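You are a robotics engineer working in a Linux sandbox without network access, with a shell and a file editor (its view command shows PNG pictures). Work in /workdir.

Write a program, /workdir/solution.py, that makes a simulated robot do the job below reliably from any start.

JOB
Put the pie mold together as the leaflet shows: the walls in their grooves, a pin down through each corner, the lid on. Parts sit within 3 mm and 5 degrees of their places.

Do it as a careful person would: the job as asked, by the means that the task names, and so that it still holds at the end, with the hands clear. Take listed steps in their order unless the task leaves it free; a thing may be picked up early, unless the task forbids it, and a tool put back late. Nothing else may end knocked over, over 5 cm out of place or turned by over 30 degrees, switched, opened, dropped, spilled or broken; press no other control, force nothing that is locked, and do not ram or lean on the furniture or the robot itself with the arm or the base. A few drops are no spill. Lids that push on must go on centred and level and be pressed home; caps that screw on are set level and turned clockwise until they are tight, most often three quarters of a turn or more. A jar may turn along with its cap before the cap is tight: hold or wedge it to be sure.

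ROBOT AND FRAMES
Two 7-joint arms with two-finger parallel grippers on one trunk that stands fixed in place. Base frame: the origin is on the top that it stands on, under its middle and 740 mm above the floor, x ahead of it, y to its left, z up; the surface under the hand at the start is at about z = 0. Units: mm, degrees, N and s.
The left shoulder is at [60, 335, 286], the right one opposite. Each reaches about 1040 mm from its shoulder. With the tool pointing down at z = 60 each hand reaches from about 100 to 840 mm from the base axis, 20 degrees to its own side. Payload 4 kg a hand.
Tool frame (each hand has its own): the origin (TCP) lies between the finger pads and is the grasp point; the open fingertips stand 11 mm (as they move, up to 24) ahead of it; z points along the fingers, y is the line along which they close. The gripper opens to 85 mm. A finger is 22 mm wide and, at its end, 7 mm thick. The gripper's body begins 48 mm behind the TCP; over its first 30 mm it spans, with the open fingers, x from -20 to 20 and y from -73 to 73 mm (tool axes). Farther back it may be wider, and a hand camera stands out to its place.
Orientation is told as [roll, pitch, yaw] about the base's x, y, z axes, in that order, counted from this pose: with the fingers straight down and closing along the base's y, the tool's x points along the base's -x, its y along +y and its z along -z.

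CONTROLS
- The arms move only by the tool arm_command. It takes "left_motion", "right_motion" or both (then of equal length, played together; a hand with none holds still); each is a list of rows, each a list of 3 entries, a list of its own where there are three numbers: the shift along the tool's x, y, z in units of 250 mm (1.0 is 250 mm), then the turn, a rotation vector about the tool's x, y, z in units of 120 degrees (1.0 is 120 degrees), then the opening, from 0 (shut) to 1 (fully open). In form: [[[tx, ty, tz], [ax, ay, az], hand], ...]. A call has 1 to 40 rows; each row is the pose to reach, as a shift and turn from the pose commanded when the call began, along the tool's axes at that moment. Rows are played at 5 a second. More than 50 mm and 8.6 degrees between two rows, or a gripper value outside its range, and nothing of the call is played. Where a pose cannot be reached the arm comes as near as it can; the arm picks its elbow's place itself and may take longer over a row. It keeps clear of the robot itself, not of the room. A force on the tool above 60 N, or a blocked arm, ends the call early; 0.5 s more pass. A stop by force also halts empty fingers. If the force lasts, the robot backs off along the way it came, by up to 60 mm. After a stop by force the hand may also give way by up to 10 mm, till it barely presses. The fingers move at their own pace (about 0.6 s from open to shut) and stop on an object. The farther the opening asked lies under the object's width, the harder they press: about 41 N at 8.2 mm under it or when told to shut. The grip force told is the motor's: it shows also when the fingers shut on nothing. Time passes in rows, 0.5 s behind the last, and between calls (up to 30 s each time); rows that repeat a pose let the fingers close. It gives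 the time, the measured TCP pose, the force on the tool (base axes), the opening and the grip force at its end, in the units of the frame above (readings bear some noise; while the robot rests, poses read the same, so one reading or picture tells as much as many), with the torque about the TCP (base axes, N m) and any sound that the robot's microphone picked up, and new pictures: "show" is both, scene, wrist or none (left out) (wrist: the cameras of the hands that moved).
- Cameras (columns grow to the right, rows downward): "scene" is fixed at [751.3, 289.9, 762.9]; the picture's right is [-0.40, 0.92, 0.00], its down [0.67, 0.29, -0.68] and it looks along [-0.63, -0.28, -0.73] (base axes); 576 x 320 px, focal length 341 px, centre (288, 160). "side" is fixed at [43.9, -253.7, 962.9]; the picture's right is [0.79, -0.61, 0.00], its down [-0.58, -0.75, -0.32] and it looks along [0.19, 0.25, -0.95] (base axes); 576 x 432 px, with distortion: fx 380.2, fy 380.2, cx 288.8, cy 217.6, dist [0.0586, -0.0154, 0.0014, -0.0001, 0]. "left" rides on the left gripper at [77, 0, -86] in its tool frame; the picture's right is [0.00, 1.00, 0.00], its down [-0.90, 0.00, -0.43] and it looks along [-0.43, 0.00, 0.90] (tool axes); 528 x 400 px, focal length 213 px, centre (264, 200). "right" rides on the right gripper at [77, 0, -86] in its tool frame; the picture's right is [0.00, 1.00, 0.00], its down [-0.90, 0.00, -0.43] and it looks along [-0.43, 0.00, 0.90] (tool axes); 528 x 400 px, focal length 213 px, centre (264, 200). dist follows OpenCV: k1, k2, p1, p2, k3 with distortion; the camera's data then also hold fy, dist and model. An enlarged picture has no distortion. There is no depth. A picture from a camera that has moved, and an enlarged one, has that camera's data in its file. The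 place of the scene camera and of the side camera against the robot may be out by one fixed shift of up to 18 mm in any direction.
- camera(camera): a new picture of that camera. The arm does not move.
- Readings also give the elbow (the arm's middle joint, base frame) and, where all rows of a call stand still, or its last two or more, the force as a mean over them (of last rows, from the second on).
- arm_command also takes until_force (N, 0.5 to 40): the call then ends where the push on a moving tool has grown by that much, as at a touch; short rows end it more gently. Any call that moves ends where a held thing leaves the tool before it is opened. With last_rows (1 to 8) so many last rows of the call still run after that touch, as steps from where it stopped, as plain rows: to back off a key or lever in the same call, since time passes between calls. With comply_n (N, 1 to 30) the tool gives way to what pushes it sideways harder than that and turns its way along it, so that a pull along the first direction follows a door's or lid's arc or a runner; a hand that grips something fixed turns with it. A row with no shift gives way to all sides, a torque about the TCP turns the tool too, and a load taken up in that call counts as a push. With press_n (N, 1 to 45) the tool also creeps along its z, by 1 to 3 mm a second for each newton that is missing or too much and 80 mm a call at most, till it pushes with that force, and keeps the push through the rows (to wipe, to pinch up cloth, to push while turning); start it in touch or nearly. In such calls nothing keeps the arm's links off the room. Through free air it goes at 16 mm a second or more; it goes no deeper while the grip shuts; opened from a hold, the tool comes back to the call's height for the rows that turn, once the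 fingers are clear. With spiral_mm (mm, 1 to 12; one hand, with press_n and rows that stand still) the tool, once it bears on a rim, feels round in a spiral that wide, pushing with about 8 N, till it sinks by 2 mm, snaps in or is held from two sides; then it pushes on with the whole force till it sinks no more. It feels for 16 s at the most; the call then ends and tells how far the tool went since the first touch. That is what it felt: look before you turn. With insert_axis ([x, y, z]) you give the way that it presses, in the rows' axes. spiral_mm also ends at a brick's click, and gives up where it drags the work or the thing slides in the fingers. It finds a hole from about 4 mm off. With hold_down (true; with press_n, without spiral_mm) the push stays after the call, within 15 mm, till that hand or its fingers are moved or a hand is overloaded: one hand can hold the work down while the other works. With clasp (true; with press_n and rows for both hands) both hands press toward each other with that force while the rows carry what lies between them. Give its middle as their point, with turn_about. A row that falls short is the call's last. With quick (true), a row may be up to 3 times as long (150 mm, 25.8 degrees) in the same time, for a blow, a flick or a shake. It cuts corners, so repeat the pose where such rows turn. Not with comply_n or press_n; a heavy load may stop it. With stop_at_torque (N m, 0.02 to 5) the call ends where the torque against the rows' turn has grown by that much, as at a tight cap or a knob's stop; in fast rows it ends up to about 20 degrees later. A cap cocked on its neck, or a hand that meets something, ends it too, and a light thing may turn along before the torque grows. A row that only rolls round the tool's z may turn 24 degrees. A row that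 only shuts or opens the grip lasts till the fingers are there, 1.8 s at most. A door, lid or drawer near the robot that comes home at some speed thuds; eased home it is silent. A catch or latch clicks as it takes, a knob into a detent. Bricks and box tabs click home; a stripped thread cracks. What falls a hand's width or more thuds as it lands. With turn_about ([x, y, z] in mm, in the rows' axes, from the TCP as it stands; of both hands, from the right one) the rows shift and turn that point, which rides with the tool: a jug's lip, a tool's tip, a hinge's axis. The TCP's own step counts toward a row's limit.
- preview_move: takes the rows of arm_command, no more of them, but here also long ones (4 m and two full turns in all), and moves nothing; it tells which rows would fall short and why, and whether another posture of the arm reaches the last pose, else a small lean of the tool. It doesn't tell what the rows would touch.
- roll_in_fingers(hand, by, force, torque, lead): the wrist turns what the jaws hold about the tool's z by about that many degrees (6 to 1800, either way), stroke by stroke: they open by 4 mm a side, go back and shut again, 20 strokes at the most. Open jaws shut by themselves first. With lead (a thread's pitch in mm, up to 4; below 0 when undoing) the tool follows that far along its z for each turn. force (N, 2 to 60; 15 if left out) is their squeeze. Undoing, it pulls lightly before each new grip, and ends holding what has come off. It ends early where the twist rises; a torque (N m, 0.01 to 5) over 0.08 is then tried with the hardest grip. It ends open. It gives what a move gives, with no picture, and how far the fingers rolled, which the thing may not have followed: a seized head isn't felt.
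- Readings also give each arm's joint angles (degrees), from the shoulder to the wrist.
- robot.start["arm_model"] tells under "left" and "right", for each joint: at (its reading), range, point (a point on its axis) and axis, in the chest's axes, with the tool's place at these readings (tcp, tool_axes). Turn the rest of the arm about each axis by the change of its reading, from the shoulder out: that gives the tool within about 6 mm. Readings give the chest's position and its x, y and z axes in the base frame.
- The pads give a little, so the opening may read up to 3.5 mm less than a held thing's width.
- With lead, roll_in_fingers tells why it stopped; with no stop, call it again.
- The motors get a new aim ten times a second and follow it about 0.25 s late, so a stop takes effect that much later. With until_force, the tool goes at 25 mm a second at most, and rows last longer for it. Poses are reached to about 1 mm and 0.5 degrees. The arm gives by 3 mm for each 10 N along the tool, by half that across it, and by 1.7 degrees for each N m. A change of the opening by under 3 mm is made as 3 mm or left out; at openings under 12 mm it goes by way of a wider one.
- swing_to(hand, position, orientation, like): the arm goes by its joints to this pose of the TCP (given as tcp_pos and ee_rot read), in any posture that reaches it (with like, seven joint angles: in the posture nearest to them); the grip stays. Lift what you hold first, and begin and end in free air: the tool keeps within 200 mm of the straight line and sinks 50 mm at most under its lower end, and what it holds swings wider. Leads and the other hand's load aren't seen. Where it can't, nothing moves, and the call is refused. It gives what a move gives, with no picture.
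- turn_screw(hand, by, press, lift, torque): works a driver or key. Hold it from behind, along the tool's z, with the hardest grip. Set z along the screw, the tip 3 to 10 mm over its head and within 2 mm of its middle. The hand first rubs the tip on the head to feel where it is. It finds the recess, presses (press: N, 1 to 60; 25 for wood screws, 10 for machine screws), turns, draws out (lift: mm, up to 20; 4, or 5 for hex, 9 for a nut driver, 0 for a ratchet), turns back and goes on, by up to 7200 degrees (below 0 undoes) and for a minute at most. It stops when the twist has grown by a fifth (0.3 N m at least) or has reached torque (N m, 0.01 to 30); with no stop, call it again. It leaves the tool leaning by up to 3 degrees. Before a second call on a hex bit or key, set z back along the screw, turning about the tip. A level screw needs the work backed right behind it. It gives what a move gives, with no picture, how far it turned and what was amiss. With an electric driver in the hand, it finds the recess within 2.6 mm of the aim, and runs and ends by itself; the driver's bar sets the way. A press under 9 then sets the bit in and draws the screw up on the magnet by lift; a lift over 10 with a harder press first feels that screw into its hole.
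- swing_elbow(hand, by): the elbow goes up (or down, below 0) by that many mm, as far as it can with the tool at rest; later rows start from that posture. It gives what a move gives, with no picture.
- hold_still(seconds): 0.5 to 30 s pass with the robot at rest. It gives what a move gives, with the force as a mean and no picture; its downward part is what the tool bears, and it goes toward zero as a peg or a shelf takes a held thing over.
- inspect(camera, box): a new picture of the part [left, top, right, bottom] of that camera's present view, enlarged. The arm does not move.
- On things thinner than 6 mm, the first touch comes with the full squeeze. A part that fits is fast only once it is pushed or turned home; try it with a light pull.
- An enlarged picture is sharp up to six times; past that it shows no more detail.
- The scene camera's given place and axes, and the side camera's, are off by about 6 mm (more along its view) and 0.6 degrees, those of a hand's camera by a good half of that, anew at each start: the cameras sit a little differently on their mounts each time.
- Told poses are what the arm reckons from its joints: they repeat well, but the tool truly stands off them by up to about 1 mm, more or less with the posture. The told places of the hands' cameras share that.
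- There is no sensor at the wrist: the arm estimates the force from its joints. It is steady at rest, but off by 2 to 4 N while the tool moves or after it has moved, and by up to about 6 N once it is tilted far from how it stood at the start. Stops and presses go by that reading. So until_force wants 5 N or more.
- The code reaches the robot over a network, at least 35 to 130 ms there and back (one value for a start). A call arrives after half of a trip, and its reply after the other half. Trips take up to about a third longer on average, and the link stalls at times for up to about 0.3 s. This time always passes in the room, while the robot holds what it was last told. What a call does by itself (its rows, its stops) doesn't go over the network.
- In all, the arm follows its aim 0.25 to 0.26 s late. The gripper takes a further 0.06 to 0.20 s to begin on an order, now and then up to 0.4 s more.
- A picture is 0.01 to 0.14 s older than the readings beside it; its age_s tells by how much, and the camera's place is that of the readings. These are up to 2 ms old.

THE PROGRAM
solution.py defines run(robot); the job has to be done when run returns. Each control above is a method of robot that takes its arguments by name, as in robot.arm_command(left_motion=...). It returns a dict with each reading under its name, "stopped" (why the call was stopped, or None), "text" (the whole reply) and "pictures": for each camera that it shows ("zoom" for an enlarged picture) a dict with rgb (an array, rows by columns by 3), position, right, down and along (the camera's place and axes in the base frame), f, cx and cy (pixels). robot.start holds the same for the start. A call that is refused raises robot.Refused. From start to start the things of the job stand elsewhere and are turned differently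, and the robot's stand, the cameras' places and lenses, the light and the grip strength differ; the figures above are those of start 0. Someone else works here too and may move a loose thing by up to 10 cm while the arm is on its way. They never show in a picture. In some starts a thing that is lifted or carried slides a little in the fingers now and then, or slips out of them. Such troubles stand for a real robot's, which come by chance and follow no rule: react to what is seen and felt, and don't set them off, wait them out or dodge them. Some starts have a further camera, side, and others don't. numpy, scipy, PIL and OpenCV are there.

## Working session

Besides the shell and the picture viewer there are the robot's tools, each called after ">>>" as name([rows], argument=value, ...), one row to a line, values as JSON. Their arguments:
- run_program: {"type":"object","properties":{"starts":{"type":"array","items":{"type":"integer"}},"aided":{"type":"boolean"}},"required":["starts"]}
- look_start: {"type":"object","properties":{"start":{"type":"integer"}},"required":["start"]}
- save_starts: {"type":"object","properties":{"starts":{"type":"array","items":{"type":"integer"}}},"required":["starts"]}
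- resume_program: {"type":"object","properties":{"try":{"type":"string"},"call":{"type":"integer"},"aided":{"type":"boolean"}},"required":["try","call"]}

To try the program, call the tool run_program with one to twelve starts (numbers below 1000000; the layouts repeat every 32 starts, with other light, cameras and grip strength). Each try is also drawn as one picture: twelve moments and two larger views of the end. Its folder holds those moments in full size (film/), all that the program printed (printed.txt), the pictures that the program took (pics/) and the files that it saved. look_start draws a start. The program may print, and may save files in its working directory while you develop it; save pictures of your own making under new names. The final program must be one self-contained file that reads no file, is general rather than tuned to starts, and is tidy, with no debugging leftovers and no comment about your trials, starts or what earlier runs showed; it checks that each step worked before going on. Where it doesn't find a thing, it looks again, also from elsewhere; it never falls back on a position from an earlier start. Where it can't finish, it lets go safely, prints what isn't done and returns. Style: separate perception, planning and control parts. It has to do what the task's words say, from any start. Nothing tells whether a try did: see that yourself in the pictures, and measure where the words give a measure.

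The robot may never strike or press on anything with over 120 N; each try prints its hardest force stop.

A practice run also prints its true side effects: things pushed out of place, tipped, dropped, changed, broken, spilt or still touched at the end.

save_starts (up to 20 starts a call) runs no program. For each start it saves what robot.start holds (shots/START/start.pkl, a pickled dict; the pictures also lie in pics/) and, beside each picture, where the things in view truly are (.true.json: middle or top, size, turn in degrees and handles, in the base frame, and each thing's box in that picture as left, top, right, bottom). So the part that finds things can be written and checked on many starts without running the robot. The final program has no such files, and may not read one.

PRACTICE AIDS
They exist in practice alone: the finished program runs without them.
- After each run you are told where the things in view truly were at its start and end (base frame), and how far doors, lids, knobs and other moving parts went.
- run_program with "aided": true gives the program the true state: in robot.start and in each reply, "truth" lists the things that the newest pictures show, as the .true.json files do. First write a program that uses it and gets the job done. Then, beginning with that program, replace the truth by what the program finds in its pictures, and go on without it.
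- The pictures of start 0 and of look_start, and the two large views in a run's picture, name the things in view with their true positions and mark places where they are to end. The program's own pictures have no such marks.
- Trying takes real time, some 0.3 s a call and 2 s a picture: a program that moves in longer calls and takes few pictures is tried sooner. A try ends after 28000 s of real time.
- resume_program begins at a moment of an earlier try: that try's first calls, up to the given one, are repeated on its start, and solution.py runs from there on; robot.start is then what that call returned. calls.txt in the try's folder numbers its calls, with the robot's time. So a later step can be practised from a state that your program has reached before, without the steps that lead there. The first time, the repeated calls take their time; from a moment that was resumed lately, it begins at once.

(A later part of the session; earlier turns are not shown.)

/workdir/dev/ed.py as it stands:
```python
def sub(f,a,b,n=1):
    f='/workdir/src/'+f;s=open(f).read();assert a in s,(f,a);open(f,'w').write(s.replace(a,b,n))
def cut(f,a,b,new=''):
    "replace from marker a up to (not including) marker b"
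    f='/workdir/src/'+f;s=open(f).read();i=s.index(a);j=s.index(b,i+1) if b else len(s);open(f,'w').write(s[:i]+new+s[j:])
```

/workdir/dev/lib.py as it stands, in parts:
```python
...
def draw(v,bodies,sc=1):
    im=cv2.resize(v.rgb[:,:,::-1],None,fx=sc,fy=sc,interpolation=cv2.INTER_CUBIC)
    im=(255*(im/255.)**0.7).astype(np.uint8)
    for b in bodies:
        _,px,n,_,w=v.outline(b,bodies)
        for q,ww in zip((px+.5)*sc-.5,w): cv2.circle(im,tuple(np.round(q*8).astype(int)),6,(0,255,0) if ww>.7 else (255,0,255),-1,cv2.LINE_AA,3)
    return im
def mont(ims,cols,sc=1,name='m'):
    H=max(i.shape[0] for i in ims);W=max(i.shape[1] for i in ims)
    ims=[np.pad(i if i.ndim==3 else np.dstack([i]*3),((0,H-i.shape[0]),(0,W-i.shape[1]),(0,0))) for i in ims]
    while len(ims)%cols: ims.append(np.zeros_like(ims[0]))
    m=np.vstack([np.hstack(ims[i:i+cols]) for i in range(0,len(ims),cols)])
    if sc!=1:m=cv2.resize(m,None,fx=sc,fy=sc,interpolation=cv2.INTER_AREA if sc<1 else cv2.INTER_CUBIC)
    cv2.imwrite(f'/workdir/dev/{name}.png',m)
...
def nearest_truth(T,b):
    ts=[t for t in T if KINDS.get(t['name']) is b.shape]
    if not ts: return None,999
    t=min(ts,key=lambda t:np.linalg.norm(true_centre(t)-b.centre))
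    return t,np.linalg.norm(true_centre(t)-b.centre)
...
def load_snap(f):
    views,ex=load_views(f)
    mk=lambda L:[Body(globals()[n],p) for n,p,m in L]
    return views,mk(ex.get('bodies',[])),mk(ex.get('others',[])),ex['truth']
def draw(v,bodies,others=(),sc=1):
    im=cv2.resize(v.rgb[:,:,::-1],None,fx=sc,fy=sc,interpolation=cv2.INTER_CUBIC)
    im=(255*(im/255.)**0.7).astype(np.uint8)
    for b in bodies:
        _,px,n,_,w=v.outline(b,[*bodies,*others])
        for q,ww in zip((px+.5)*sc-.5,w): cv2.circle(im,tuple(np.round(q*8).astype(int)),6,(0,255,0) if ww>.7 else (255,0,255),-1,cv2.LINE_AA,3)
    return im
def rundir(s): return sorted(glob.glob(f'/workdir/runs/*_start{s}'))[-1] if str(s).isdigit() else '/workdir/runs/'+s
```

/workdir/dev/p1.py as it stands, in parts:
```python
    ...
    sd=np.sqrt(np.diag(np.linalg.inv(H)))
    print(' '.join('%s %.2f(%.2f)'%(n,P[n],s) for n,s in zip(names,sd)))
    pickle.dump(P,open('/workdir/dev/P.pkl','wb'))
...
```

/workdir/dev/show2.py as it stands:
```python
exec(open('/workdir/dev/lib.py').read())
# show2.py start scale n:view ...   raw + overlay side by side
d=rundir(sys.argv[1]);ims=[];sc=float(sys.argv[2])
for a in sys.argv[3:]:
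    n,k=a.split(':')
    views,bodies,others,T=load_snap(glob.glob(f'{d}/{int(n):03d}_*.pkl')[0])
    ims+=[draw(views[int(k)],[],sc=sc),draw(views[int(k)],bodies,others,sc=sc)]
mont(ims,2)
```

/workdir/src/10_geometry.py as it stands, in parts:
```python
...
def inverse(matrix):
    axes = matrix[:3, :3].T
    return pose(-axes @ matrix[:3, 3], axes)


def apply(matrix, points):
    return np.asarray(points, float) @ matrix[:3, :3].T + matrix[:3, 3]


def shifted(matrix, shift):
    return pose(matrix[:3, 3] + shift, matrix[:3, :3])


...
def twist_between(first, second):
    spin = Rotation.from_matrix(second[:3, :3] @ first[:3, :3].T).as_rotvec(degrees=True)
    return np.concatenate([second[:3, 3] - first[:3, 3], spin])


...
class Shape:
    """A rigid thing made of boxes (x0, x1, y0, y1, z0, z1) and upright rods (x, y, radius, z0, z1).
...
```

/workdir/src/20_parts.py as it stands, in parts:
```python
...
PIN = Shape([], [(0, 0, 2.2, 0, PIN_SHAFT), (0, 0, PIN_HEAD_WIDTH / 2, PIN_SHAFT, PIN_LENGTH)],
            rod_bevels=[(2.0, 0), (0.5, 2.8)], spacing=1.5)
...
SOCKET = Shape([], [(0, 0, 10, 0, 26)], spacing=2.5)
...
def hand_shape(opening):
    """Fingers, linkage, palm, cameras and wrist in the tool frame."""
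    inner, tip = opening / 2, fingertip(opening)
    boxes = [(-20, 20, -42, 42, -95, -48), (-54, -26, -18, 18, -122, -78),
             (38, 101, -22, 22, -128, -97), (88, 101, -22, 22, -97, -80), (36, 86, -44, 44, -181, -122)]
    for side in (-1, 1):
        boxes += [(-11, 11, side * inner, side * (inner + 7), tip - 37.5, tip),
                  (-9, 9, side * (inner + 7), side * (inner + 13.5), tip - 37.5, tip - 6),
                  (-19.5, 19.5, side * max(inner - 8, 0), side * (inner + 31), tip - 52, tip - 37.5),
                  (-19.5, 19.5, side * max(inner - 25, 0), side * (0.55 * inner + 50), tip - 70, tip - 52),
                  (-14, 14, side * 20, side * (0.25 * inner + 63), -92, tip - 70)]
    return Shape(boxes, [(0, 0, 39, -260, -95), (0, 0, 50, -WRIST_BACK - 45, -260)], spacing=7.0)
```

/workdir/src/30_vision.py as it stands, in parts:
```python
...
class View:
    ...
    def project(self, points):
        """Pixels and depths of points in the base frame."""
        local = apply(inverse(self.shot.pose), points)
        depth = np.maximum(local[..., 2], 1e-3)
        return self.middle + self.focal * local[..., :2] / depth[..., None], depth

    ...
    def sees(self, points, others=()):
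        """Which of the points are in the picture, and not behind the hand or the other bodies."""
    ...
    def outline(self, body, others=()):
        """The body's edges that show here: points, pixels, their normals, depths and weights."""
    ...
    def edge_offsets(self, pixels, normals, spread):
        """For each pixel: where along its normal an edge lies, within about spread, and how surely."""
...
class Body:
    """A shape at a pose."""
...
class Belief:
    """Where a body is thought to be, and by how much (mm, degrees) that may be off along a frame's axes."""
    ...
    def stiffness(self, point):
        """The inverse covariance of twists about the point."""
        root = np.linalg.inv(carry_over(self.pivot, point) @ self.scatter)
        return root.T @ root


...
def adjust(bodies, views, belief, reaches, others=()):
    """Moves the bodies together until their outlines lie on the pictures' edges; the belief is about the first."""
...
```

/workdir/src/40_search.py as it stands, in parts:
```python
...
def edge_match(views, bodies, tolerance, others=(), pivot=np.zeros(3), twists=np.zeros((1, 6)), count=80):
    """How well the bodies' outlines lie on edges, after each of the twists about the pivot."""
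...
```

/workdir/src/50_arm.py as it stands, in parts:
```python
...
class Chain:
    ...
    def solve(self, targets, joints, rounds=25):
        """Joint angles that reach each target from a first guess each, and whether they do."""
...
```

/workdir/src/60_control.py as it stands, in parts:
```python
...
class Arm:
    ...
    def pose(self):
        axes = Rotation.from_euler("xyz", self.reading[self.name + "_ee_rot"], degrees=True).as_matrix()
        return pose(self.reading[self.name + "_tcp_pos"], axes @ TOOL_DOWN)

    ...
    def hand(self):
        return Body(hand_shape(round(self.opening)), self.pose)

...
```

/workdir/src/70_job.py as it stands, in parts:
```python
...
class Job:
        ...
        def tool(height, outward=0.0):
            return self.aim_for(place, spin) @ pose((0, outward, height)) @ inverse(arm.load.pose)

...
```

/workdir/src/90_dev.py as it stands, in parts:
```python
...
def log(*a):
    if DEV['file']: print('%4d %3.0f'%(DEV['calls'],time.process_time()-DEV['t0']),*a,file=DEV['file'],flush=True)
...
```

```bash
cd /workdir && cat > dev/L <<'E'
#!/bin/bash
# L start [from] [to]  : compact log
d=$(ls -d /workdir/runs/*_start$1 | tail -1)
grep -vE "travel|snap|load held|stopped" $d/log.txt | awk -v a=${2:-0} -v b=${3:-99999} '$1>=a && $1<=b' | sed -E 's/ +/ /g; s/\[ /[/g; s/ \]/]/g; s/^ ?([0-9]+) [0-9]+/\1/' | cut -c1-${W:-170}
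E
chmod +x dev/L; dev/L 0 57 520
```

```text
58 search mold [(np.float64(0.7061129916134203), array([255.3 , 90.9 , 4.73]))]
58 find ['lid 0.75 [355.3 -154.7 26.] yaw=90.2 lean=0.2 <[-1.7 0.3 2.] 0 t0>']
58 find ['pin 0.78 [225.1 239.1 42.8] yaw=0.0 lean=2.0 <[-0.9 -1.9 0.8] 0 t2>', 'pin 0.76 [289.8 241.1 40.8] yaw=-0.2 lean=1.4 <[-1.2 0.1 -1.2] 0 t2>', 'pin 0.73 [275. -7
58 find ['long 0.57 [297.7 437.4 32.] yaw=6.8 lean=1.1 <[-0.3 -0.6 -1.] -0 t0>', 'long 0.57 [293.6 303.8 40.9] yaw=-179.7 lean=0.9 <[-1.4 -0.2 -0.1] 0 t0>']
58 find ['short 0.59 [129.8 -201.3 34.1] yaw=-118.1 lean=0.9 <[-1.2 -0.3 1.1] -0 t0>', 'short 0.53 [263.3 -288.5 34.] yaw=-159.6 lean=0.9 <[-0.7 0.5 1.] 0 t0>']
58 mounts [76.04 2.33 -90.52] [75.22 1.64 -78.43]
58 fit long 0.57 [297.7 437.4 32.] yaw=6.8 lean=1.1 <[-0.3 -0.6 -1.] -0 t0> left 2.5
67 refresh long 0.71 [298.7 437.6 32.3] yaw=6.6 lean=0.2 <[0.7 -0.4 -0.7] -0 t0>
71 hover long 0.65 [298.9 437.5 32.4] yaw=6.7 lean=0.4 <[0.9 -0.5 -0.6] -0 t0>
71 final long 0.71 [298.7 437.6 32.3] yaw=6.6 lean=0.1 <[0.7 -0.4 -0.7] -0 t0>
74 feel False [-0. -0.2 0.] [-0.4 -0.2 0.2]
76 grip left 2.9 [-0.6 0.1 0.3]
83 load long 0.56 [282.6 83.7 134.9] yaw=-103.3 lean=0.2 <[-0.4 -0.3 -0.1] -0 t0> [0.2 0.1 -0.1 -0.1 -0. -0.]
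83 mold 0.67 base 0.00 [256.1 91.4 3.5] yaw=76.3 lean=0.2 <[-0.9 -0.6 -0.5] 0 t0> rel [-1.7 13.18 98.48 0.02 -0.01 0.33]
88 feel False [0. -0.2 -0.8] [-0.6 -0.1 0.2]
91 load long 0.63 [284. 84.6 56.2] yaw=-103.4 lean=0.2 <[-0. -0.4 0.2] -0 t0> [0.1 0.1 -0.4 -0.2 -0.1 -0.]
91 mold 0.74 base 0.00 [256.3 91.4 3.3] yaw=76.4 lean=0.1 <[-0.7 -0.6 -0.7] 0 t0> rel [-0.23 12.15 20.04 0.2 0.12 0.24]
97 feel True [0.3 -0.1 12.6] [-1.5 0.8 0.8]
97 rim: pitch 0.1 rise -0.6
105 load long 0.61 [296.1 81.4 43.5] yaw=-103.4 lean=0.1 <[0.1 -0.6 -0.5] 1 t0> [0.2 0.1 0. -0.2 -0. -0.]
105 mold 0.70 base 0.00 [256.4 91.2 3.7] yaw=76.6 lean=0.1 <[-0.6 -0.8 -0.3] 1 t0> rel [-0.37 -0.3 6.96 -0.1 -0.11 0.02]
111 feel True [-0.1 -0. 3.2] [-0.8 0.5 2.6]
111 left -0.3
123 misfit long 0.68 [295.2 82.1 37.1] yaw=-103.5 lean=0.8 <[-0.8 0.1 0.1] -1 t0> [0.2 0.5 0.7]
123 fit long 0.57 [293.6 303.8 40.9] yaw=-179.7 lean=0.9 <[-1.4 -0.2 -0.1] 0 t0> left 3.5
134 refresh long 0.68 [295.5 304.1 40.1] yaw=180.0 lean=0.0 <[0.5 0.1 -0.9] -0 t0>
138 hover long 0.61 [295.4 303.7 39.9] yaw=179.9 lean=0.5 <[0.4 -0.3 -1.1] -0 t0>
138 final long 0.68 [295.5 303.9 40.1] yaw=180.0 lean=0.2 <[0.5 -0.1 -0.9] -0 t0>
144 feel False [-0.3 0.3 -0.3] [0.2 0. 1.7]
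146 grip left 2.9 [0.2 0. 1.8]
153 load long 0.62 [228.6 97.8 133.9] yaw=76.3 lean=0.7 <[-0.4 -0.2 -0.1] 0 t0> [0. 0.1 -0.5 -0.2 0.1 -0.]
153 mold 0.71 base 0.00 [256.3 91.1 4.] yaw=76.4 lean=0.4 <[-0.7 -0.9 -0.] 0 t0> rel [-0.48 -12.2 97.16 0.94 -0.22 -0.01]
158 feel False [-0.6 -0.5 -0.7] [-0.3 1. -0.2]
161 load long 0.64 [227.7 97.4 56.6] yaw=76.3 lean=0.1 <[-0.3 -0.6 -0.4] 0 t0> [-0. 0.1 -0.8 -0.2 0.1 -0.1]
161 mold 0.73 base 0.00 [256.4 91.2 3.8] yaw=76.3 lean=0.1 <[-0.6 -0.8 -0.2] 0 t0> rel [-0.85 -11.33 20.04 -0.06 -0.03 0.01]
167 feel True [0.2 0.7 12.1] [-0.3 0.1 0.]
167 rim: pitch 0.0 rise -0.1
175 load long 0.64 [216.6 100.1 43.7] yaw=76.2 lean=0.3 <[-0.4 -0.9 -0.3] 0 t0> [-0. 0. -0.7 -0.2 0.1 -0.]
175 mold 0.69 base 0.00 [256.7 91. 4.] yaw=76.1 lean=0.3 <[-0.3 -1. 0.] 0 t0> rel [-0.9 0.61 6.94 0.53 -0. 0.19]
181 feel True [-0.2 -0. 3.3] [-0.3 0.2 1.6]
181 left -0.2
194 misfit long 0.70 [296.8 81.7 36.3] yaw=-103.3 lean=0.3 <[0.8 -0.3 -0.7] -0 t0> [0.2 0.1 0.7]
194 misfit long 0.72 [217.7 100.6 36.9] yaw=76.3 lean=0.8 <[0.7 -1.4 -0.1] 0 t0> [0.2 0.3 0.7]
194 fit short 0.53 [263.3 -288.5 34.] yaw=-159.6 lean=0.9 <[-0.7 0.5 1.] 0 t0> left 2.1
202 refresh short 0.66 [264.6 -289.2 33.4] yaw=-159.8 lean=0.2 <[0.6 -0.2 0.4] 0 t0>
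207 hover short 0.67 [265. -288.8 33.2] yaw=-159.9 lean=0.7 <[1. 0.2 0.2] 0 t0>
207 final short 0.67 [264.7 -289.1 33.3] yaw=-159.9 lean=0.1 <[0.7 -0.1 0.3] 0 t0>
210 feel False [-0.1 0.3 -0.8] [-1.4 -0.5 0.7]
212 grip left 2.9 [-1.2 -0.5 0.8]
218 load short 0.62 [238.8 9.4 133.1] yaw=166.5 lean=0.5 <[0.8 -0.6 0.1] 1 t0> [0.6 0.1 -0.2 -0.1 -0. -0.]
218 mold 0.70 base 0.00 [256.5 91.5 3.2] yaw=76.4 lean=0.6 <[-0.5 -0.5 -0.8] 0 t0> rel [-3.52 -0.88 96.75 -0.12 0.03 0.14]
223 feel False [0.2 -0.7 0.1] [1. -0.9 -0.1]
226 load short 0.63 [237.8 9.4 90.2] yaw=166.1 lean=0.4 <[0.8 -0.6 0.2] 0 t0> [0.5 0.1 -0.1 -0.2 -0.1 -0.]
226 mold 0.71 base 0.00 [256.8 91.4 3.4] yaw=76.3 lean=0.4 <[-0.2 -0.6 -0.6] 0 t0> rel [-3.53 -0.36 53.89 -0.07 0.03 -0.17]
231 feel False [-0.4 -0.7 0.1] [0.8 0.1 0.3]
234 load short 0.60 [237. 9.2 52.8] yaw=166.1 lean=0.4 <[1. 0.2 0.8] 0 t0> [0.6 -0. -0.2 0. -0.1 0.]
234 mold 0.72 base 0.00 [256.5 91.4 3.7] yaw=76.3 lean=0.4 <[-0.5 -0.6 -0.3] 0 t0> rel [-3.81 -0.19 16.08 -0.04 -0.24 -0.21]
240 feel True [0.1 -0.7 12.4] [-0.9 -0.9 0.8]
240 rim: pitch -0.2 rise -0.4
248 load short 0.62 [237.3 13.8 43.7] yaw=166.1 lean=0.7 <[0.3 -0.2 -0.3] 0 t0> [0.3 0.1 0.2 -0.3 -0.3 0.]
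248 mold 0.74 base 0.00 [256.6 91.4 3.5] yaw=76.3 lean=0.3 <[-0.4 -0.6 -0.5] 0 t0> rel [0.57 0.8 7.08 0.34 0.12 -0.2]
254 feel True [0.3 -0.2 3.6] [0.4 1.3 0.2]
254 left 0.1
267 misfit long 0.65 [295.6 81.3 36.1] yaw=-103.3 lean=0.6 <[-0.4 -0.7 -0.9] -0 t0> [0.3 0.2 0.7]
267 misfit long 0.66 [216.8 100.2 37.] yaw=76.2 lean=0.5 <[-0.2 -1.8 0.] 0 t0> [0.3 0.4 0.7]
267 misfit short 0.69 [237.4 12.1 36.6] yaw=166.5 lean=0.7 <[-0.6 -0.9 -0.4] 1 t0> [0. 0.1 0.7]
267 fit short 0.59 [129.8 -201.3 34.1] yaw=-118.1 lean=0.9 <[-1.2 -0.3 1.1] -0 t0> left 5.5
275 refresh short 0.72 [130. -201.4 33.] yaw=-118.2 lean=0.4 <[-1. -0.4 -0.] -0 t0>
280 hover short 0.69 [131.2 -200.8 33.1] yaw=-118.2 lean=0.7 <[0.2 0.2 0.1] -0 t0>
280 final short 0.68 [130.2 -201.5 32.9] yaw=-118.1 lean=0.1 <[-0.8 -0.5 -0.1] -0 t0>
284 feel False [0.1 0.9 0.7] [0.6 1. -0.4]
286 grip left 2.9 [0.3 -0.3 0.]
294 load short 0.61 [275.3 172.1 124.1] yaw=-13.4 lean=0.2 <[-0.7 1.1 0.1] -0 t0> [1.6 0.1 9.1 -0.2 -0.6 -0.]
294 mold 0.75 base 0.00 [255.9 92.3 4.5] yaw=76.2 lean=0.3 <[-1.1 0.3 0.5] 0 t0> rel [1.15 -0.33 86.93 0.1 -0.38 0.45]
299 feel False [-0.3 -0.1 0.2] [-0.1 -0.3 0.9]
302 load short 0.65 [275.3 174.1 91.8] yaw=-13.9 lean=0.3 <[-0.7 0.1 0.8] 0 t0> [1.6 -0. 8.9 -0.1 -0.6 0.]
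302 mold 0.77 base 0.00 [256.4 92.2 3.8] yaw=76.1 lean=0.4 <[-0.6 0.2 -0.2] 0 t0> rel [3.11 0.88 55.31 0.27 0.12 -0.04]
309 feel False [-0.4 0.7 -0.2] [1. -0.1 -0.5]
312 load short 0.67 [275.7 174.5 52.4] yaw=-13.5 lean=0.5 <[-1.3 0.5 0.4] 1 t1> [1.7 0. 8.9 -0.2 -0.8 -0.]
312 mold 0.76 base 0.00 [256.2 92.1 4.1] yaw=76.1 lean=0.3 <[-0.8 0.1 0.1] 0 t0> rel [3.82 0.56 15.65 -0.14 0.15 0.43]
318 feel True [0.4 -0.3 12.4] [-0.5 0.1 1.5]
318 rim: pitch -0.2 rise -0.4
326 load short 0.65 [275.4 170.6 44.4] yaw=-13.9 lean=0.4 <[-0.6 0.6 0.4] 0 t0> [1.5 0. 9.4 0.1 -0.9 0.]
326 mold 0.78 base 0.00 [256.1 91.6 4.1] yaw=76.0 lean=0.4 <[-0.9 -0.4 0.1] 0 t0> rel [0.47 0.15 7.75 -0.05 -0.04 0.06]
332 feel True [-0.2 -0.2 3.8] [-0.2 -0.2 1.3]
332 left 0.3
345 misfit long 0.65 [297. 81.4 36.3] yaw=-103.7 lean=0.3 <[1. 0.4 -0.7] 0 t0> [0.8 0. 0.6]
345 misfit long 0.68 [217.3 100.6 36.9] yaw=76.3 lean=1.0 <[0.3 -0.4 -0.1] 0 t0> [0.4 0.2 0.7]
345 misfit short 0.71 [238.2 12.9 37.2] yaw=166.5 lean=0.9 <[0.2 -0.1 0.2] 1 t0> [0.2 0.3 0.7]
345 misfit short 0.68 [276.4 169.6 36.7] yaw=-13.5 lean=0.4 <[0.4 0.6 -0.3] 1 t0> [0.6 -0.1 0.7]
345 fit pin 0.73 [275. -79.1 40.3] yaw=0.0 lean=1.9 <[-1. -0.1 -1.7] 0 t2> left 4.5
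353 refresh pin 0.62 [277.5 -78.6 40.7] yaw=0.0 lean=1.6 <[1.5 0.4 -1.3] 0 t2>
357 hover pin 0.73 [275.4 -77.8 39.5] yaw=0.0 lean=0.6 <[-0.6 1.2 -2.5] 0 t2>
357 final pin 0.68 [276.6 -79. 40.5] yaw=-0.5 lean=0.8 <[0.6 0. -1.5] 0 t2>
362 feel False [-0.8 0.5 -0.2] [-0.6 -0.4 1.3]
364 grip left 13.5 [-0.7 -0.7 1.4]
370 load pin 0.72 [189.3 18.4 130.6] yaw=46.4 lean=1.0 <[-5.7 -1.6 -7.4] 0 t2> [-6.3 -0. 5.6 -0.4 1.7 0.]
370 mold 0.69 base 0.00 [257.2 91.8 4.7] yaw=76.2 lean=0.4 <[0.2 -0.2 0.7] 0 t0> rel [-3.47 4.22 73.24 -1.1 -0.95 -29.78]
375 feel False [0.2 0.3 -0.9] [-0.9 0. -0.1]
378 load pin 0.74 [195.3 20.7 114.7] yaw=46.4 lean=0.7 <[-5.7 -1.3 -6.3] 0 t3> [-6.5 -0.1 5.8 -0.3 1.5 0.]
378 mold 0.71 base 0.00 [257.3 91.4 4.7] yaw=76.2 lean=0.3 <[0.3 -0.6 0.7] 0 t0> rel [0.21 -0.71 57.64 0.4 0.4 -29.84]
384 feel True [0.8 -0.8 41.2] [-0.7 -0.2 0.3]
385 wiggle [0.1 0.3 1.4] [-0.5 -0.3 4.3]
387 feel True [-0.3 0.2 40.9] [0.2 -0.7 1.1]
388 wiggle [0.3 0.2 1.6] [-0.5 0.6 4.6]
390 feel True [-0.3 0.4 40.8] [0. -0.8 0.6]
390 left 37.3
391 feel False [0.3 1.3 -0.2] [-0.1 0.4 -1.6]
397 load pin 0.81 [194.8 21.8 136.5] yaw=46.0 lean=0.2 <[-6.2 -1.2 -7.5] 0 t3> [-6.6 -0.1 6.1 0. 1.4 0.]
397 mold 0.69 base 0.00 [257.2 91.2 5.3] yaw=76.3 lean=0.2 <[0.2 -0.8 1.3] 0 t0> rel [1.67 0.04 79.01 0.28 -0.01 -30.34]
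402 feel False [-0.4 0.1 -0.7] [0.3 -0.3 0.7]
405 load pin 0.74 [193.6 20.7 115.] yaw=46.0 lean=0.4 <[-6.4 -1.3 -7.] 0 t3> [-6.7 -0.1 6.3 0. 1.2 0.]
405 mold 0.70 base 0.00 [257.2 90.9 5.2] yaw=76.3 lean=0.2 <[0.2 -1.1 1.2] 0 t0> rel [0.63 1.1 57.62 0.35 0.1 -30.31]
411 feel True [0. -1. 40.3] [0.4 -0.5 0.6]
412 wiggle [0.1 0.8 1.5] [-0.6 -0.1 4.9]
414 feel True [0.1 0.4 40.1] [0.1 -1. 2.]
415 wiggle [0.3 0.5 1.6] [-0.4 0. 5.6]
417 feel True [0. 0.7 40.2] [-0.7 0. 1.3]
417 left 36.7
418 feel False [1. 0.6 -0.5] [-0.6 -0.1 -1.2]
424 load pin 0.76 [194.3 20.3 137.3] yaw=46.0 lean=0.4 <[-5.7 -1.7 -7.7] 0 t4> [-6.9 -0.1 6.5 0. 0.9 0.]
424 mold 0.69 base 0.00 [257.6 91.1 5.3] yaw=76.4 lean=0.2 <[0.6 -0.9 1.3] 0 t0> rel [0.28 0.66 79.75 0.53 -0.06 -30.38]
429 feel False [-0.2 0.1 -0.5] [-0.6 -0.2 0.7]
432 load pin 0.74 [194. 19.8 115.2] yaw=46.5 lean=0.5 <[-6. -1.2 -7.8] 0 t4> [-7. -0.1 6.6 0. 0.7 0.]
432 mold 0.70 base 0.00 [257.6 90.9 5.2] yaw=76.3 lean=0.2 <[0.6 -1.1 1.2] 0 t0> rel [-0.4 0.78 57.86 0.3 0.39 -29.83]
438 feel True [-0.1 -0.6 39.7] [-0.6 -0.4 1.]
439 wiggle [0.1 0.1 1.7] [-0.7 -0.4 4.4]
441 feel True [0.5 -0.8 39.8] [0.6 0.2 1.4]
442 wiggle [-0.1 1. 1.3] [-0.3 0.6 5.3]
444 feel True [-1.2 0.9 39.4] [-0.3 0.4 1.2]
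444 left 35.9
445 feel False [0.1 -0.4 -0.2] [-0.1 0.1 -2.1]
446 SETBACK a corner pin does not go in
497 search mold [(np.float64(0.5908718648331708), array([256.5 , 91.73, 34.34]))]
506 misfit long 0.70 [296.3 81.6 36.4] yaw=-103.7 lean=0.3 <[-0.7 -0.4 -0.6] 0 t0> [0.6 -0.2 0.7]
506 misfit long 0.68 [216.2 100.1 37.3] yaw=76.5 lean=0.8 <[-0.8 -0.9 0.3] 1 t0> [0.5 0.1 0.7]
506 misfit short 0.63 [237.3 12.1 36.9] yaw=166.8 lean=0.8 <[-0.7 -0.9 -0.1] -0 t0> [0.4 -0. 0.6]
506 misfit short 0.67 [275.4 169.3 36.9] yaw=-13.4 lean=0.4 <[-0.6 0.3 -0.1] 1 t0> [0.6 -0.1 0.7]
506 find ['lid 0.70 [355.1 -154.4 26.4] yaw=90.1 lean=0.1 <[-1.9 0.6 2.4] 0 t0>']
506 find ['pin 0.81 [209.7 -78.6 44.1] yaw=-0.2 lean=0.9 <[-1.3 0.4 2.1] 0 t2>', 'pin 0.80 [224.8 242.1 42.3] yaw=0.2 lean=2.9 <[-1.2 1.1 0.3] 0 t2>', 'pin 0.78 [289.7 24
506 mounts [76.04 2.33 -90.52] [75.22 1.64 -78.43]
514 load pin 0.83 [319.4 161.4 135.9] yaw=46.6 lean=0.8 <[-7.6 -1.6 -9.1] 0 t4> [-8. -0.2 6.8 -0.1 0.5 0.]
514 mold 0.75 base 0.00 [257.3 91.5 4.] yaw=76.3 lean=0.4 <[0.3 0.5 -0.] 0 t0> rel [-2. 1.55 80.36 0.19 0.32 -29.76]
519 feel False [0.6 -0.7 -0.4] [-0.4 0. 0.9]
```

View /workdir/runs/014_start0/film.png

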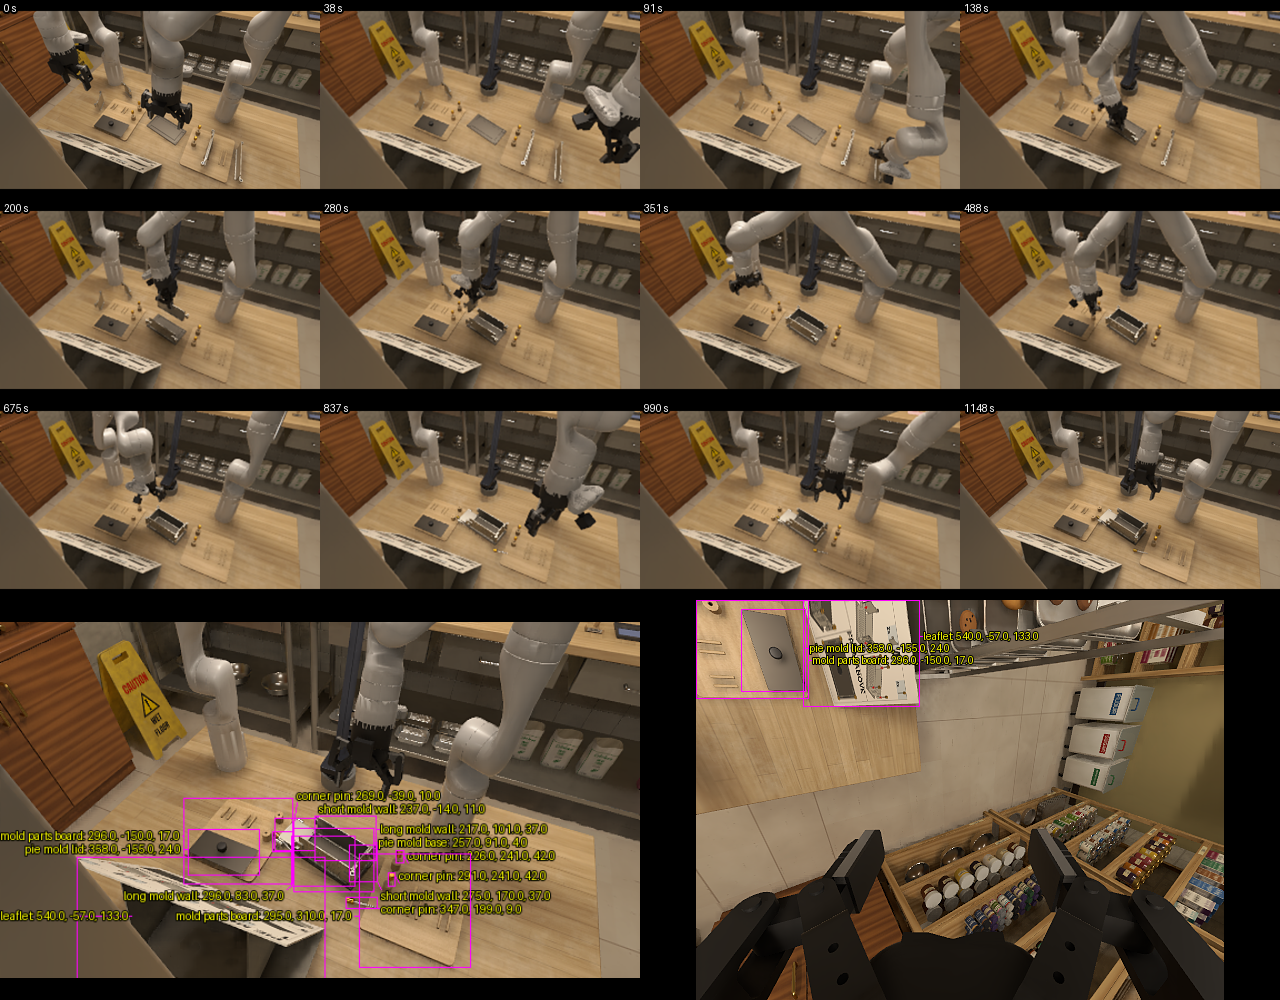

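```bash
cd /workdir && grep -E "snap|load held" runs/014_start0/log.txt | awk '$1>340 && $1<400' | cut -c1-150; python dev/show2.py 0 1.3 28:0 29:0 31:1
```

```text
 345  48    snap 27 inspect
 353  64    snap 28 refresh
 357  69    snap 29 hover
 370  69    load held 0.65 slid [('0.72', '-5.5'), ('0.61', '-9.2'), ('0.32', '-20.8'), ('0.33', '-23.3')]
 370  70    snap 30 sight
 378  70    load held 0.74 slid [('0.73', '-2.1'), ('0.73', '-2.2'), ('0.51', '-12.5'), ('0.42', '-19.4')]
 378  71    snap 31 sight
 397  71    load held 0.81 slid [('0.82', '-1.9'), ('0.82', '-2.0'), ('0.54', '-7.1'), ('0.45', '-14.8')]
 397  72    snap 32 sight
```

View /workdir/dev/m.png

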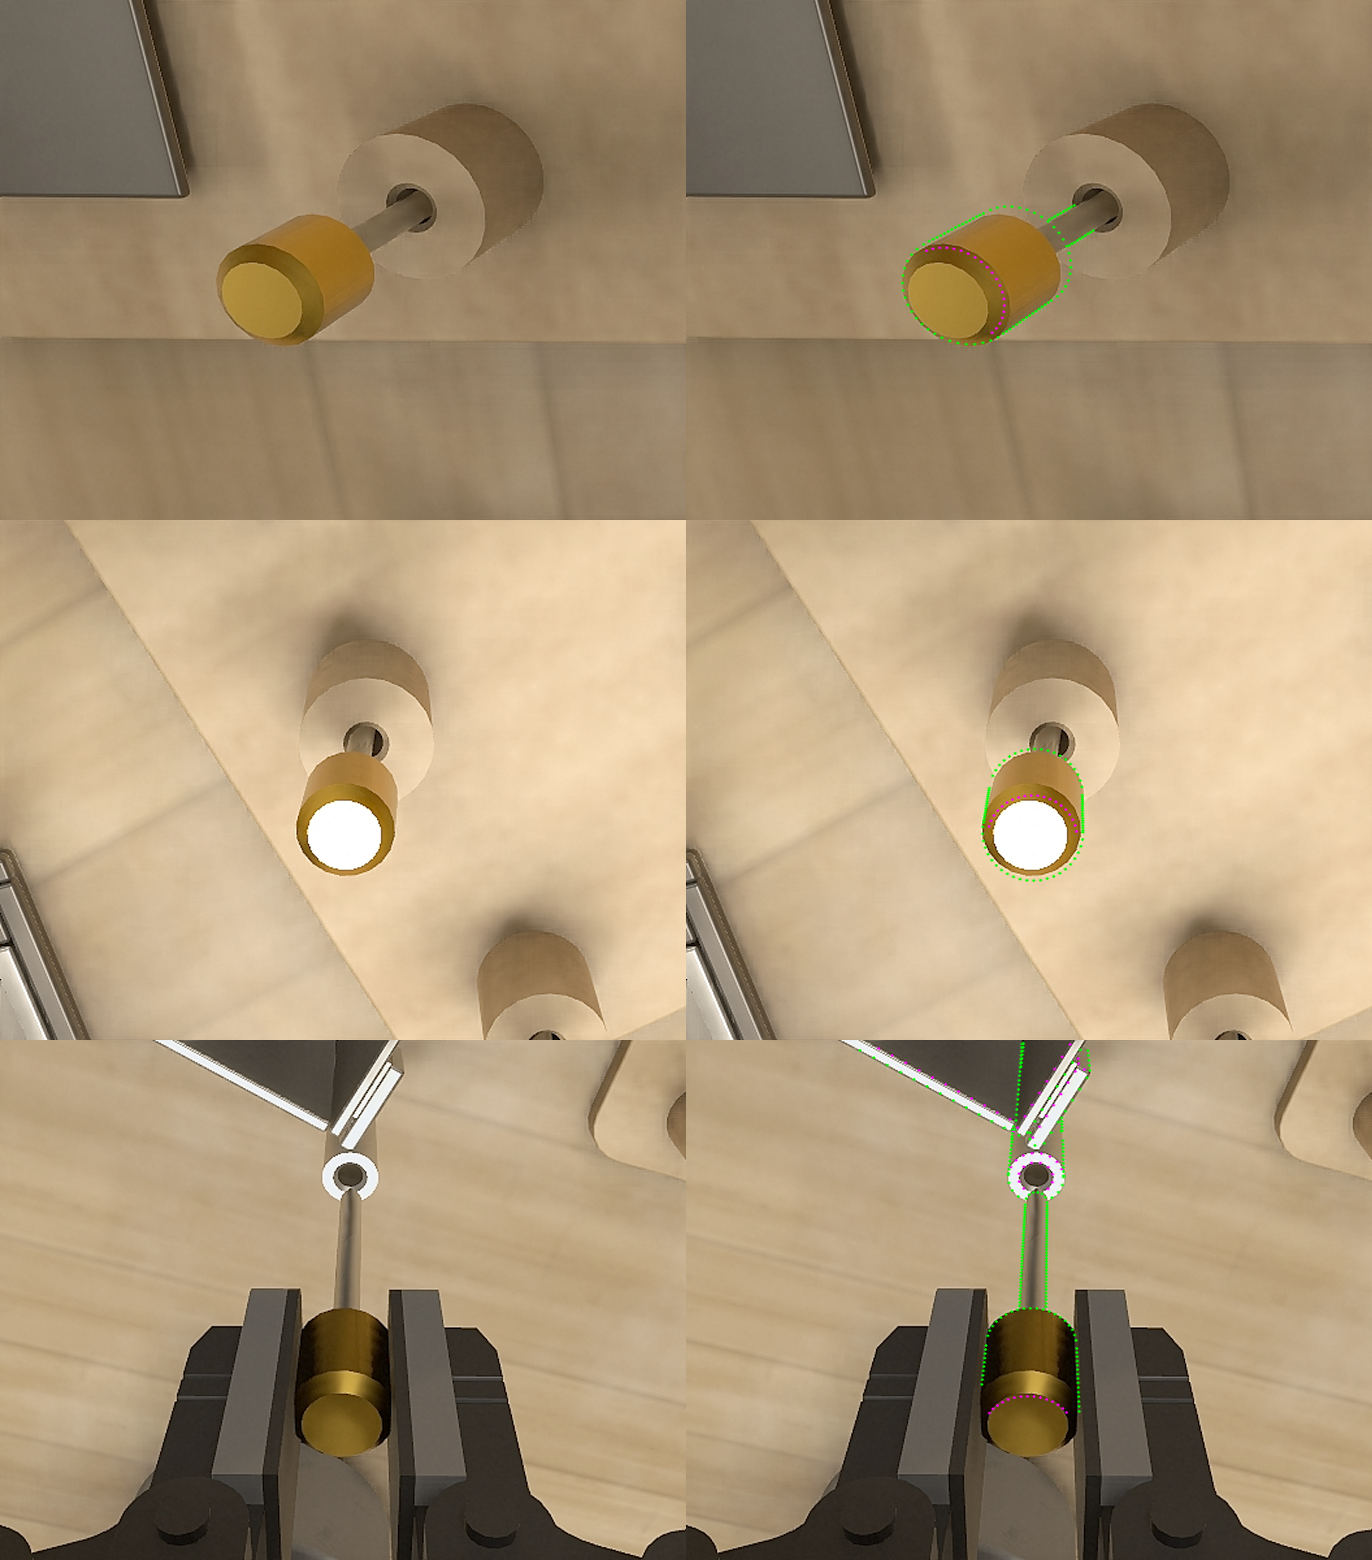

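```bash
cd /workdir && cat > dev/pf.py <<'E'
# generic joint fit of shape parameters; items: dict(views, pose, belief, others)
def fit_params(mk,P0,items,sig,reaches=(1,.8,.6,.5,.4,.35,.3,.3,.25,.25,.25,.25)):
    P=dict(P0);names=list(P);sg=np.array([sig.get(n,0.7) for n in names])
    for it,reach in enumerate(reaches):
        S=mk(P);dS=[mk({**P,n:P[n]+1e-3}) for n in names]
        H=np.diag(sg**-2.);g=np.array([(P0[n]-P[n]) for n in names])/sg**2;rs=[]
        for I in items:
            b=Body(S,I['pose']);bel=I['belief']
            adjust([b],I['views'],bel,[reach]*3,I['others']);I['pose']=b.pose
            piv=b.pose[:3,3];A=np.zeros((6+len(P),)*2);v6=np.zeros(6+len(P));A[:6,:6]=bel.stiffness(piv);v6[:6]=A[:6,:6]@twist_between(b.pose,bel.anchor)
            for v in I['views']:
                eye=apply(inverse(b.pose),v.eye);lp=b.shape.outline(eye)[0]
                keep=v.sees(apply(b.pose,lp),I['others'])
                pts,px,nm,dep,w=v.outline(b,I['others'])
                if len(pts)<10: continue
                sc=v.focal/dep;spread=np.maximum(reach*sc,.9);off,sure=v.edge_offsets(px,nm,spread)
                slope=-(nm*(px-v.middle)).sum(1,keepdims=True)/v.focal
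                push=sc[:,None]*np.hstack([nm,slope])@v.shot.pose[:3,:3].T
                cols=[]
                for s in dS:
                    q=s.outline(eye)[0]
                    if len(q)!=len(lp): cols.append(np.zeros(len(pts)));continue
                    dq=((q-lp)[keep]/1e-3);dq[np.abs(dq).max(1)>5]=0
                    cols.append(((dq@b.pose[:3,:3].T)*push).sum(1))
                J=np.hstack([push,np.cross(pts-piv,push)*np.pi/180,np.array(cols).T])
                tr=w*sure/(0.5**2+(0.2*sc)**2)/4
                A+=(J.T*tr)@J;v6+=J.T@(tr*off);rs.append(np.average(sure,weights=w))
            K=np.linalg.inv(A[:6,:6]);H+=A[6:,6:]-A[6:,:6]@K@A[:6,6:];g+=v6[6:]-A[6:,:6]@K@v6[:6]
        for n,x in zip(names,np.linalg.solve(H,g)):P[n]+=x
    sd=np.sqrt(np.diag(np.linalg.inv(H)))
    print('sure %.2f'%np.mean(rs),' '.join('%s %.2f(%.2f)'%(n,P[n],s) for n,s in zip(names,sd)))
    return P
E
cat > dev/p6.py <<'E'
exec(open('/workdir/dev/lib.py').read());exec(open('/workdir/dev/pf.py').read())
P0=dict(R=6.5,h0=50.,h1=66.,rt=5.,L=68.,r=2.2,z0=1.5)
def mk(P): return Shape([],[(0,0,P['r'],P['z0'],P['h0']),(0,0,P['R'],P['h0'],P['h1'])],[(0,0,P['rt'],P['L'],1)],spacing=1.0)
d=rundir(0);items=[]
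for f in sorted(glob.glob(d+'/*.pkl')):
    n=int(os.path.basename(f)[:3]);kind=f[:-4].split('_')[-1]
    if kind not in('refresh','hover','sight') or n<28: continue
    views,bodies,others,T=load_snap(f);b=bodies[0]
    if b.shape is not PIN: continue
    t,e=nearest_truth(T,b)
    if t['tilt']>6 or e>15: continue
    p=shifted(b.pose,t['centre']-b.centre)
    if kind=='sight':
        views=views[-1:];tool=views[0].shot.hand[0].pose;p=shifted(p,-tool[:3,1]*apply(inverse(tool),apply(p,58*Z))[1])
    items.append(dict(n=n,kind=kind,views=views,pose=p,t=t,belief=Belief(p,(1,1,.7,2,2,1),pose(apply(p,34*Z))),others=[]if kind=='sight' else [Body(SOCKET,p)]))
P=fit_params(mk,P0,items,dict(L=.01,h0=2,z0=2),(1.5,1.2,1,.8,.6,.5,.4,.3,.3,.3,.25,.25,.25,.25))
S=mk(P);ims=[]
for I in items:
    b=Body(S,I['pose']);print(I['n'],I['kind'],apply(b.pose,34*Z)-I['t']['centre'],'%.1f'%b.lean,I['t']['tilt'])
for I in items[:3]:
    v=I['views'][0];b=Body(S,I['pose']);c=(v.project(b.centre)[0]*2.5).astype(int)
    ims+=[draw(v,bb,I['others'],sc=2.5)[max(c[1]-250,0):c[1]+400,max(c[0]-300,0):c[0]+160] for bb in([b],)]
mont(ims,3)
E
python dev/p6.py
```

```text
sure 0.71 R 6.56(0.02) h0 47.81(0.20) h1 65.79(0.13) rt 4.95(0.04) L 68.00(0.01) r 2.03(0.02) z0 4.82(0.74)
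28 refresh [ 0.55 -0.03 -0.12] 0.7 2
29 hover [-0.48  0.38  0.4 ] 2.9 2
30 sight [-0.36 -0.19 -0.06] 2.2 2
31 sight [-0.61  0.03  0.16] 0.7 3
32 sight [-0.71  0.25 -0.  ] 0.4 3
33 sight [-1.03  0.07  0.21] 0.4 3
34 sight [-0.13 -0.27 -0.04] 0.0 4
35 sight [-0.4   0.39 -0.02] 0.4 4
38 sight [-1.23  0.12  0.06] 0.5 4
39 sight [-0.59  0.29  0.  ] 0.8 4
41 refresh [ 0.15 -0.02  0.26] 1.3 2
42 hover [0.01 1.52 0.48] 1.9 2
43 sight [0.08 1.34 0.3 ] 2.9 1
44 sight [-0.79  0.4  -0.01] 4.8 1
46 refresh [-0.02  0.02 -0.02] 6.0 3
```

View /workdir/dev/m.png

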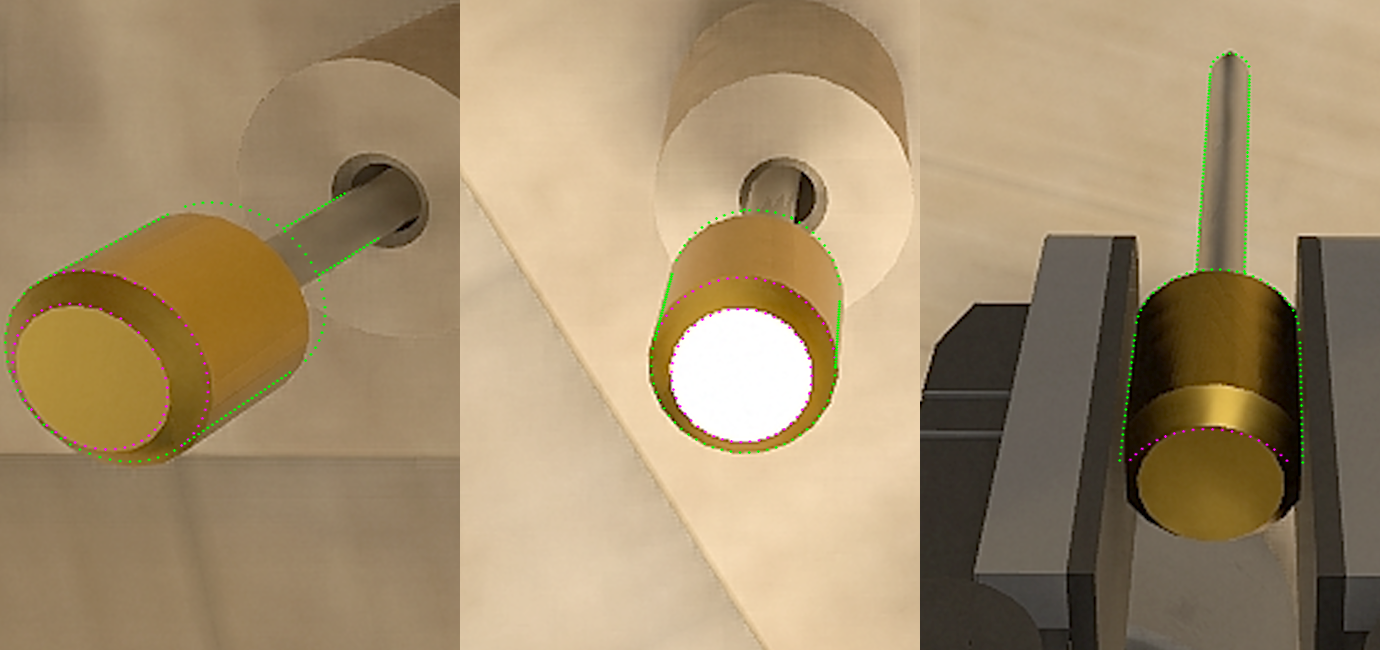

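```bash
cd /workdir && python - <<'E'
exec(open('/workdir/dev/ed.py').read())
sub('20_parts.py','side * max(inner - 8, 0)','side * 0.85 * inner')
s=open('dev/p6.py').read()
s=s.replace("P=fit_params(mk,P0,items,dict(L=.01,h0=2,z0=2),(1.5,1.2,1,.8,.6,.5,.4,.3,.3,.3,.25,.25,.25,.25))","""P0['h0']=51.
P=fit_params(mk,P0,[I for I in items if I['kind']!='sight' and I['n']<45],dict(L=.01,h0=2,z0=2),(1,.8,.6,.5,.4,.3,.3,.3,.25,.25,.25,.25))
for I in items:
    if I['kind']=='sight':
        fits=[]
        for dz in(-4,-2,0,2,4):
            b=Body(mk(P),shifted(I['pose'],dz*Z));adjust([b],I['views'],Belief(b.pose,(1,1,3,2,2,1),pose(apply(b.pose,34*Z))),[1,.7,.5,.4,.3,.3,.3]);b.match=edge_match(I['views'],[b],.25,count=300)[0];fits.append(b)
        I['pose']=max(fits,key=lambda b:b.match).pose;print(I['n'],np.round([b.match for b in fits],2))
P=fit_params(mk,P,[I for I in items if I['n']<45],dict(L=.01,h0=2,z0=2),(.6,.5,.4,.3,.3,.3,.25,.25,.25,.25))""")
open('dev/p6.py','w').write(s)
E
python dev/p6.py
```

```text
sure 0.78 R 6.73(0.02) h0 51.78(0.16) h1 65.89(0.12) rt 4.99(0.04) L 68.00(0.01) r 1.97(0.04) z0 1.50(2.00)
30 [0.65 0.67 0.67 0.47 0.43]
31 [0.63 0.63 0.64 0.46 0.46]
32 [0.66 0.66 0.67 0.45 0.45]
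33 [0.64 0.63 0.63 0.42 0.42]
34 [0.6  0.6  0.58 0.45 0.41]
35 [0.65 0.65 0.66 0.5  0.47]
38 [0.56 0.57 0.56 0.4  0.38]
39 [0.56 0.56 0.56 0.39 0.39]
43 [0.36 0.53 0.53 0.53 0.36]
44 [0.49 0.5  0.5  0.31 0.31]
sure 0.76 R 6.61(0.02) h0 51.43(0.11) h1 65.99(0.07) rt 4.99(0.03) L 68.00(0.01) r 2.02(0.01) z0 -0.02(0.69)
28 refresh [-0.05 -0.37  0.01] 1.4 2
29 hover [ 0.3  -0.37  0.25] 2.1 2
30 sight [ 0.04 -0.09 -0.39] 2.7 2
31 sight [ 0.5   0.27 -0.3 ] 2.3 3
32 sight [-0.07  0.37 -0.31] 3.8 3
33 sight [-0.02  0.29 -0.24] 2.6 3
34 sight [ 0.26 -0.18 -0.31] 4.5 4
35 sight [ 0.48  0.59 -0.5 ] 3.1 4
38 sight [-0.15  0.37 -0.19] 3.5 4
39 sight [ 0.26  0.52 -0.4 ] 4.0 4
41 refresh [-0.53 -0.35  0.09] 1.3 2
42 hover [-0.23  0.12  0.42] 1.0 2
43 sight [ 0.3   0.21 -0.07] 0.5 1
44 sight [-0.51 -0.99 -0.59] 2.5 1
46 refresh [0. 0. 0.] 6.1 3
```

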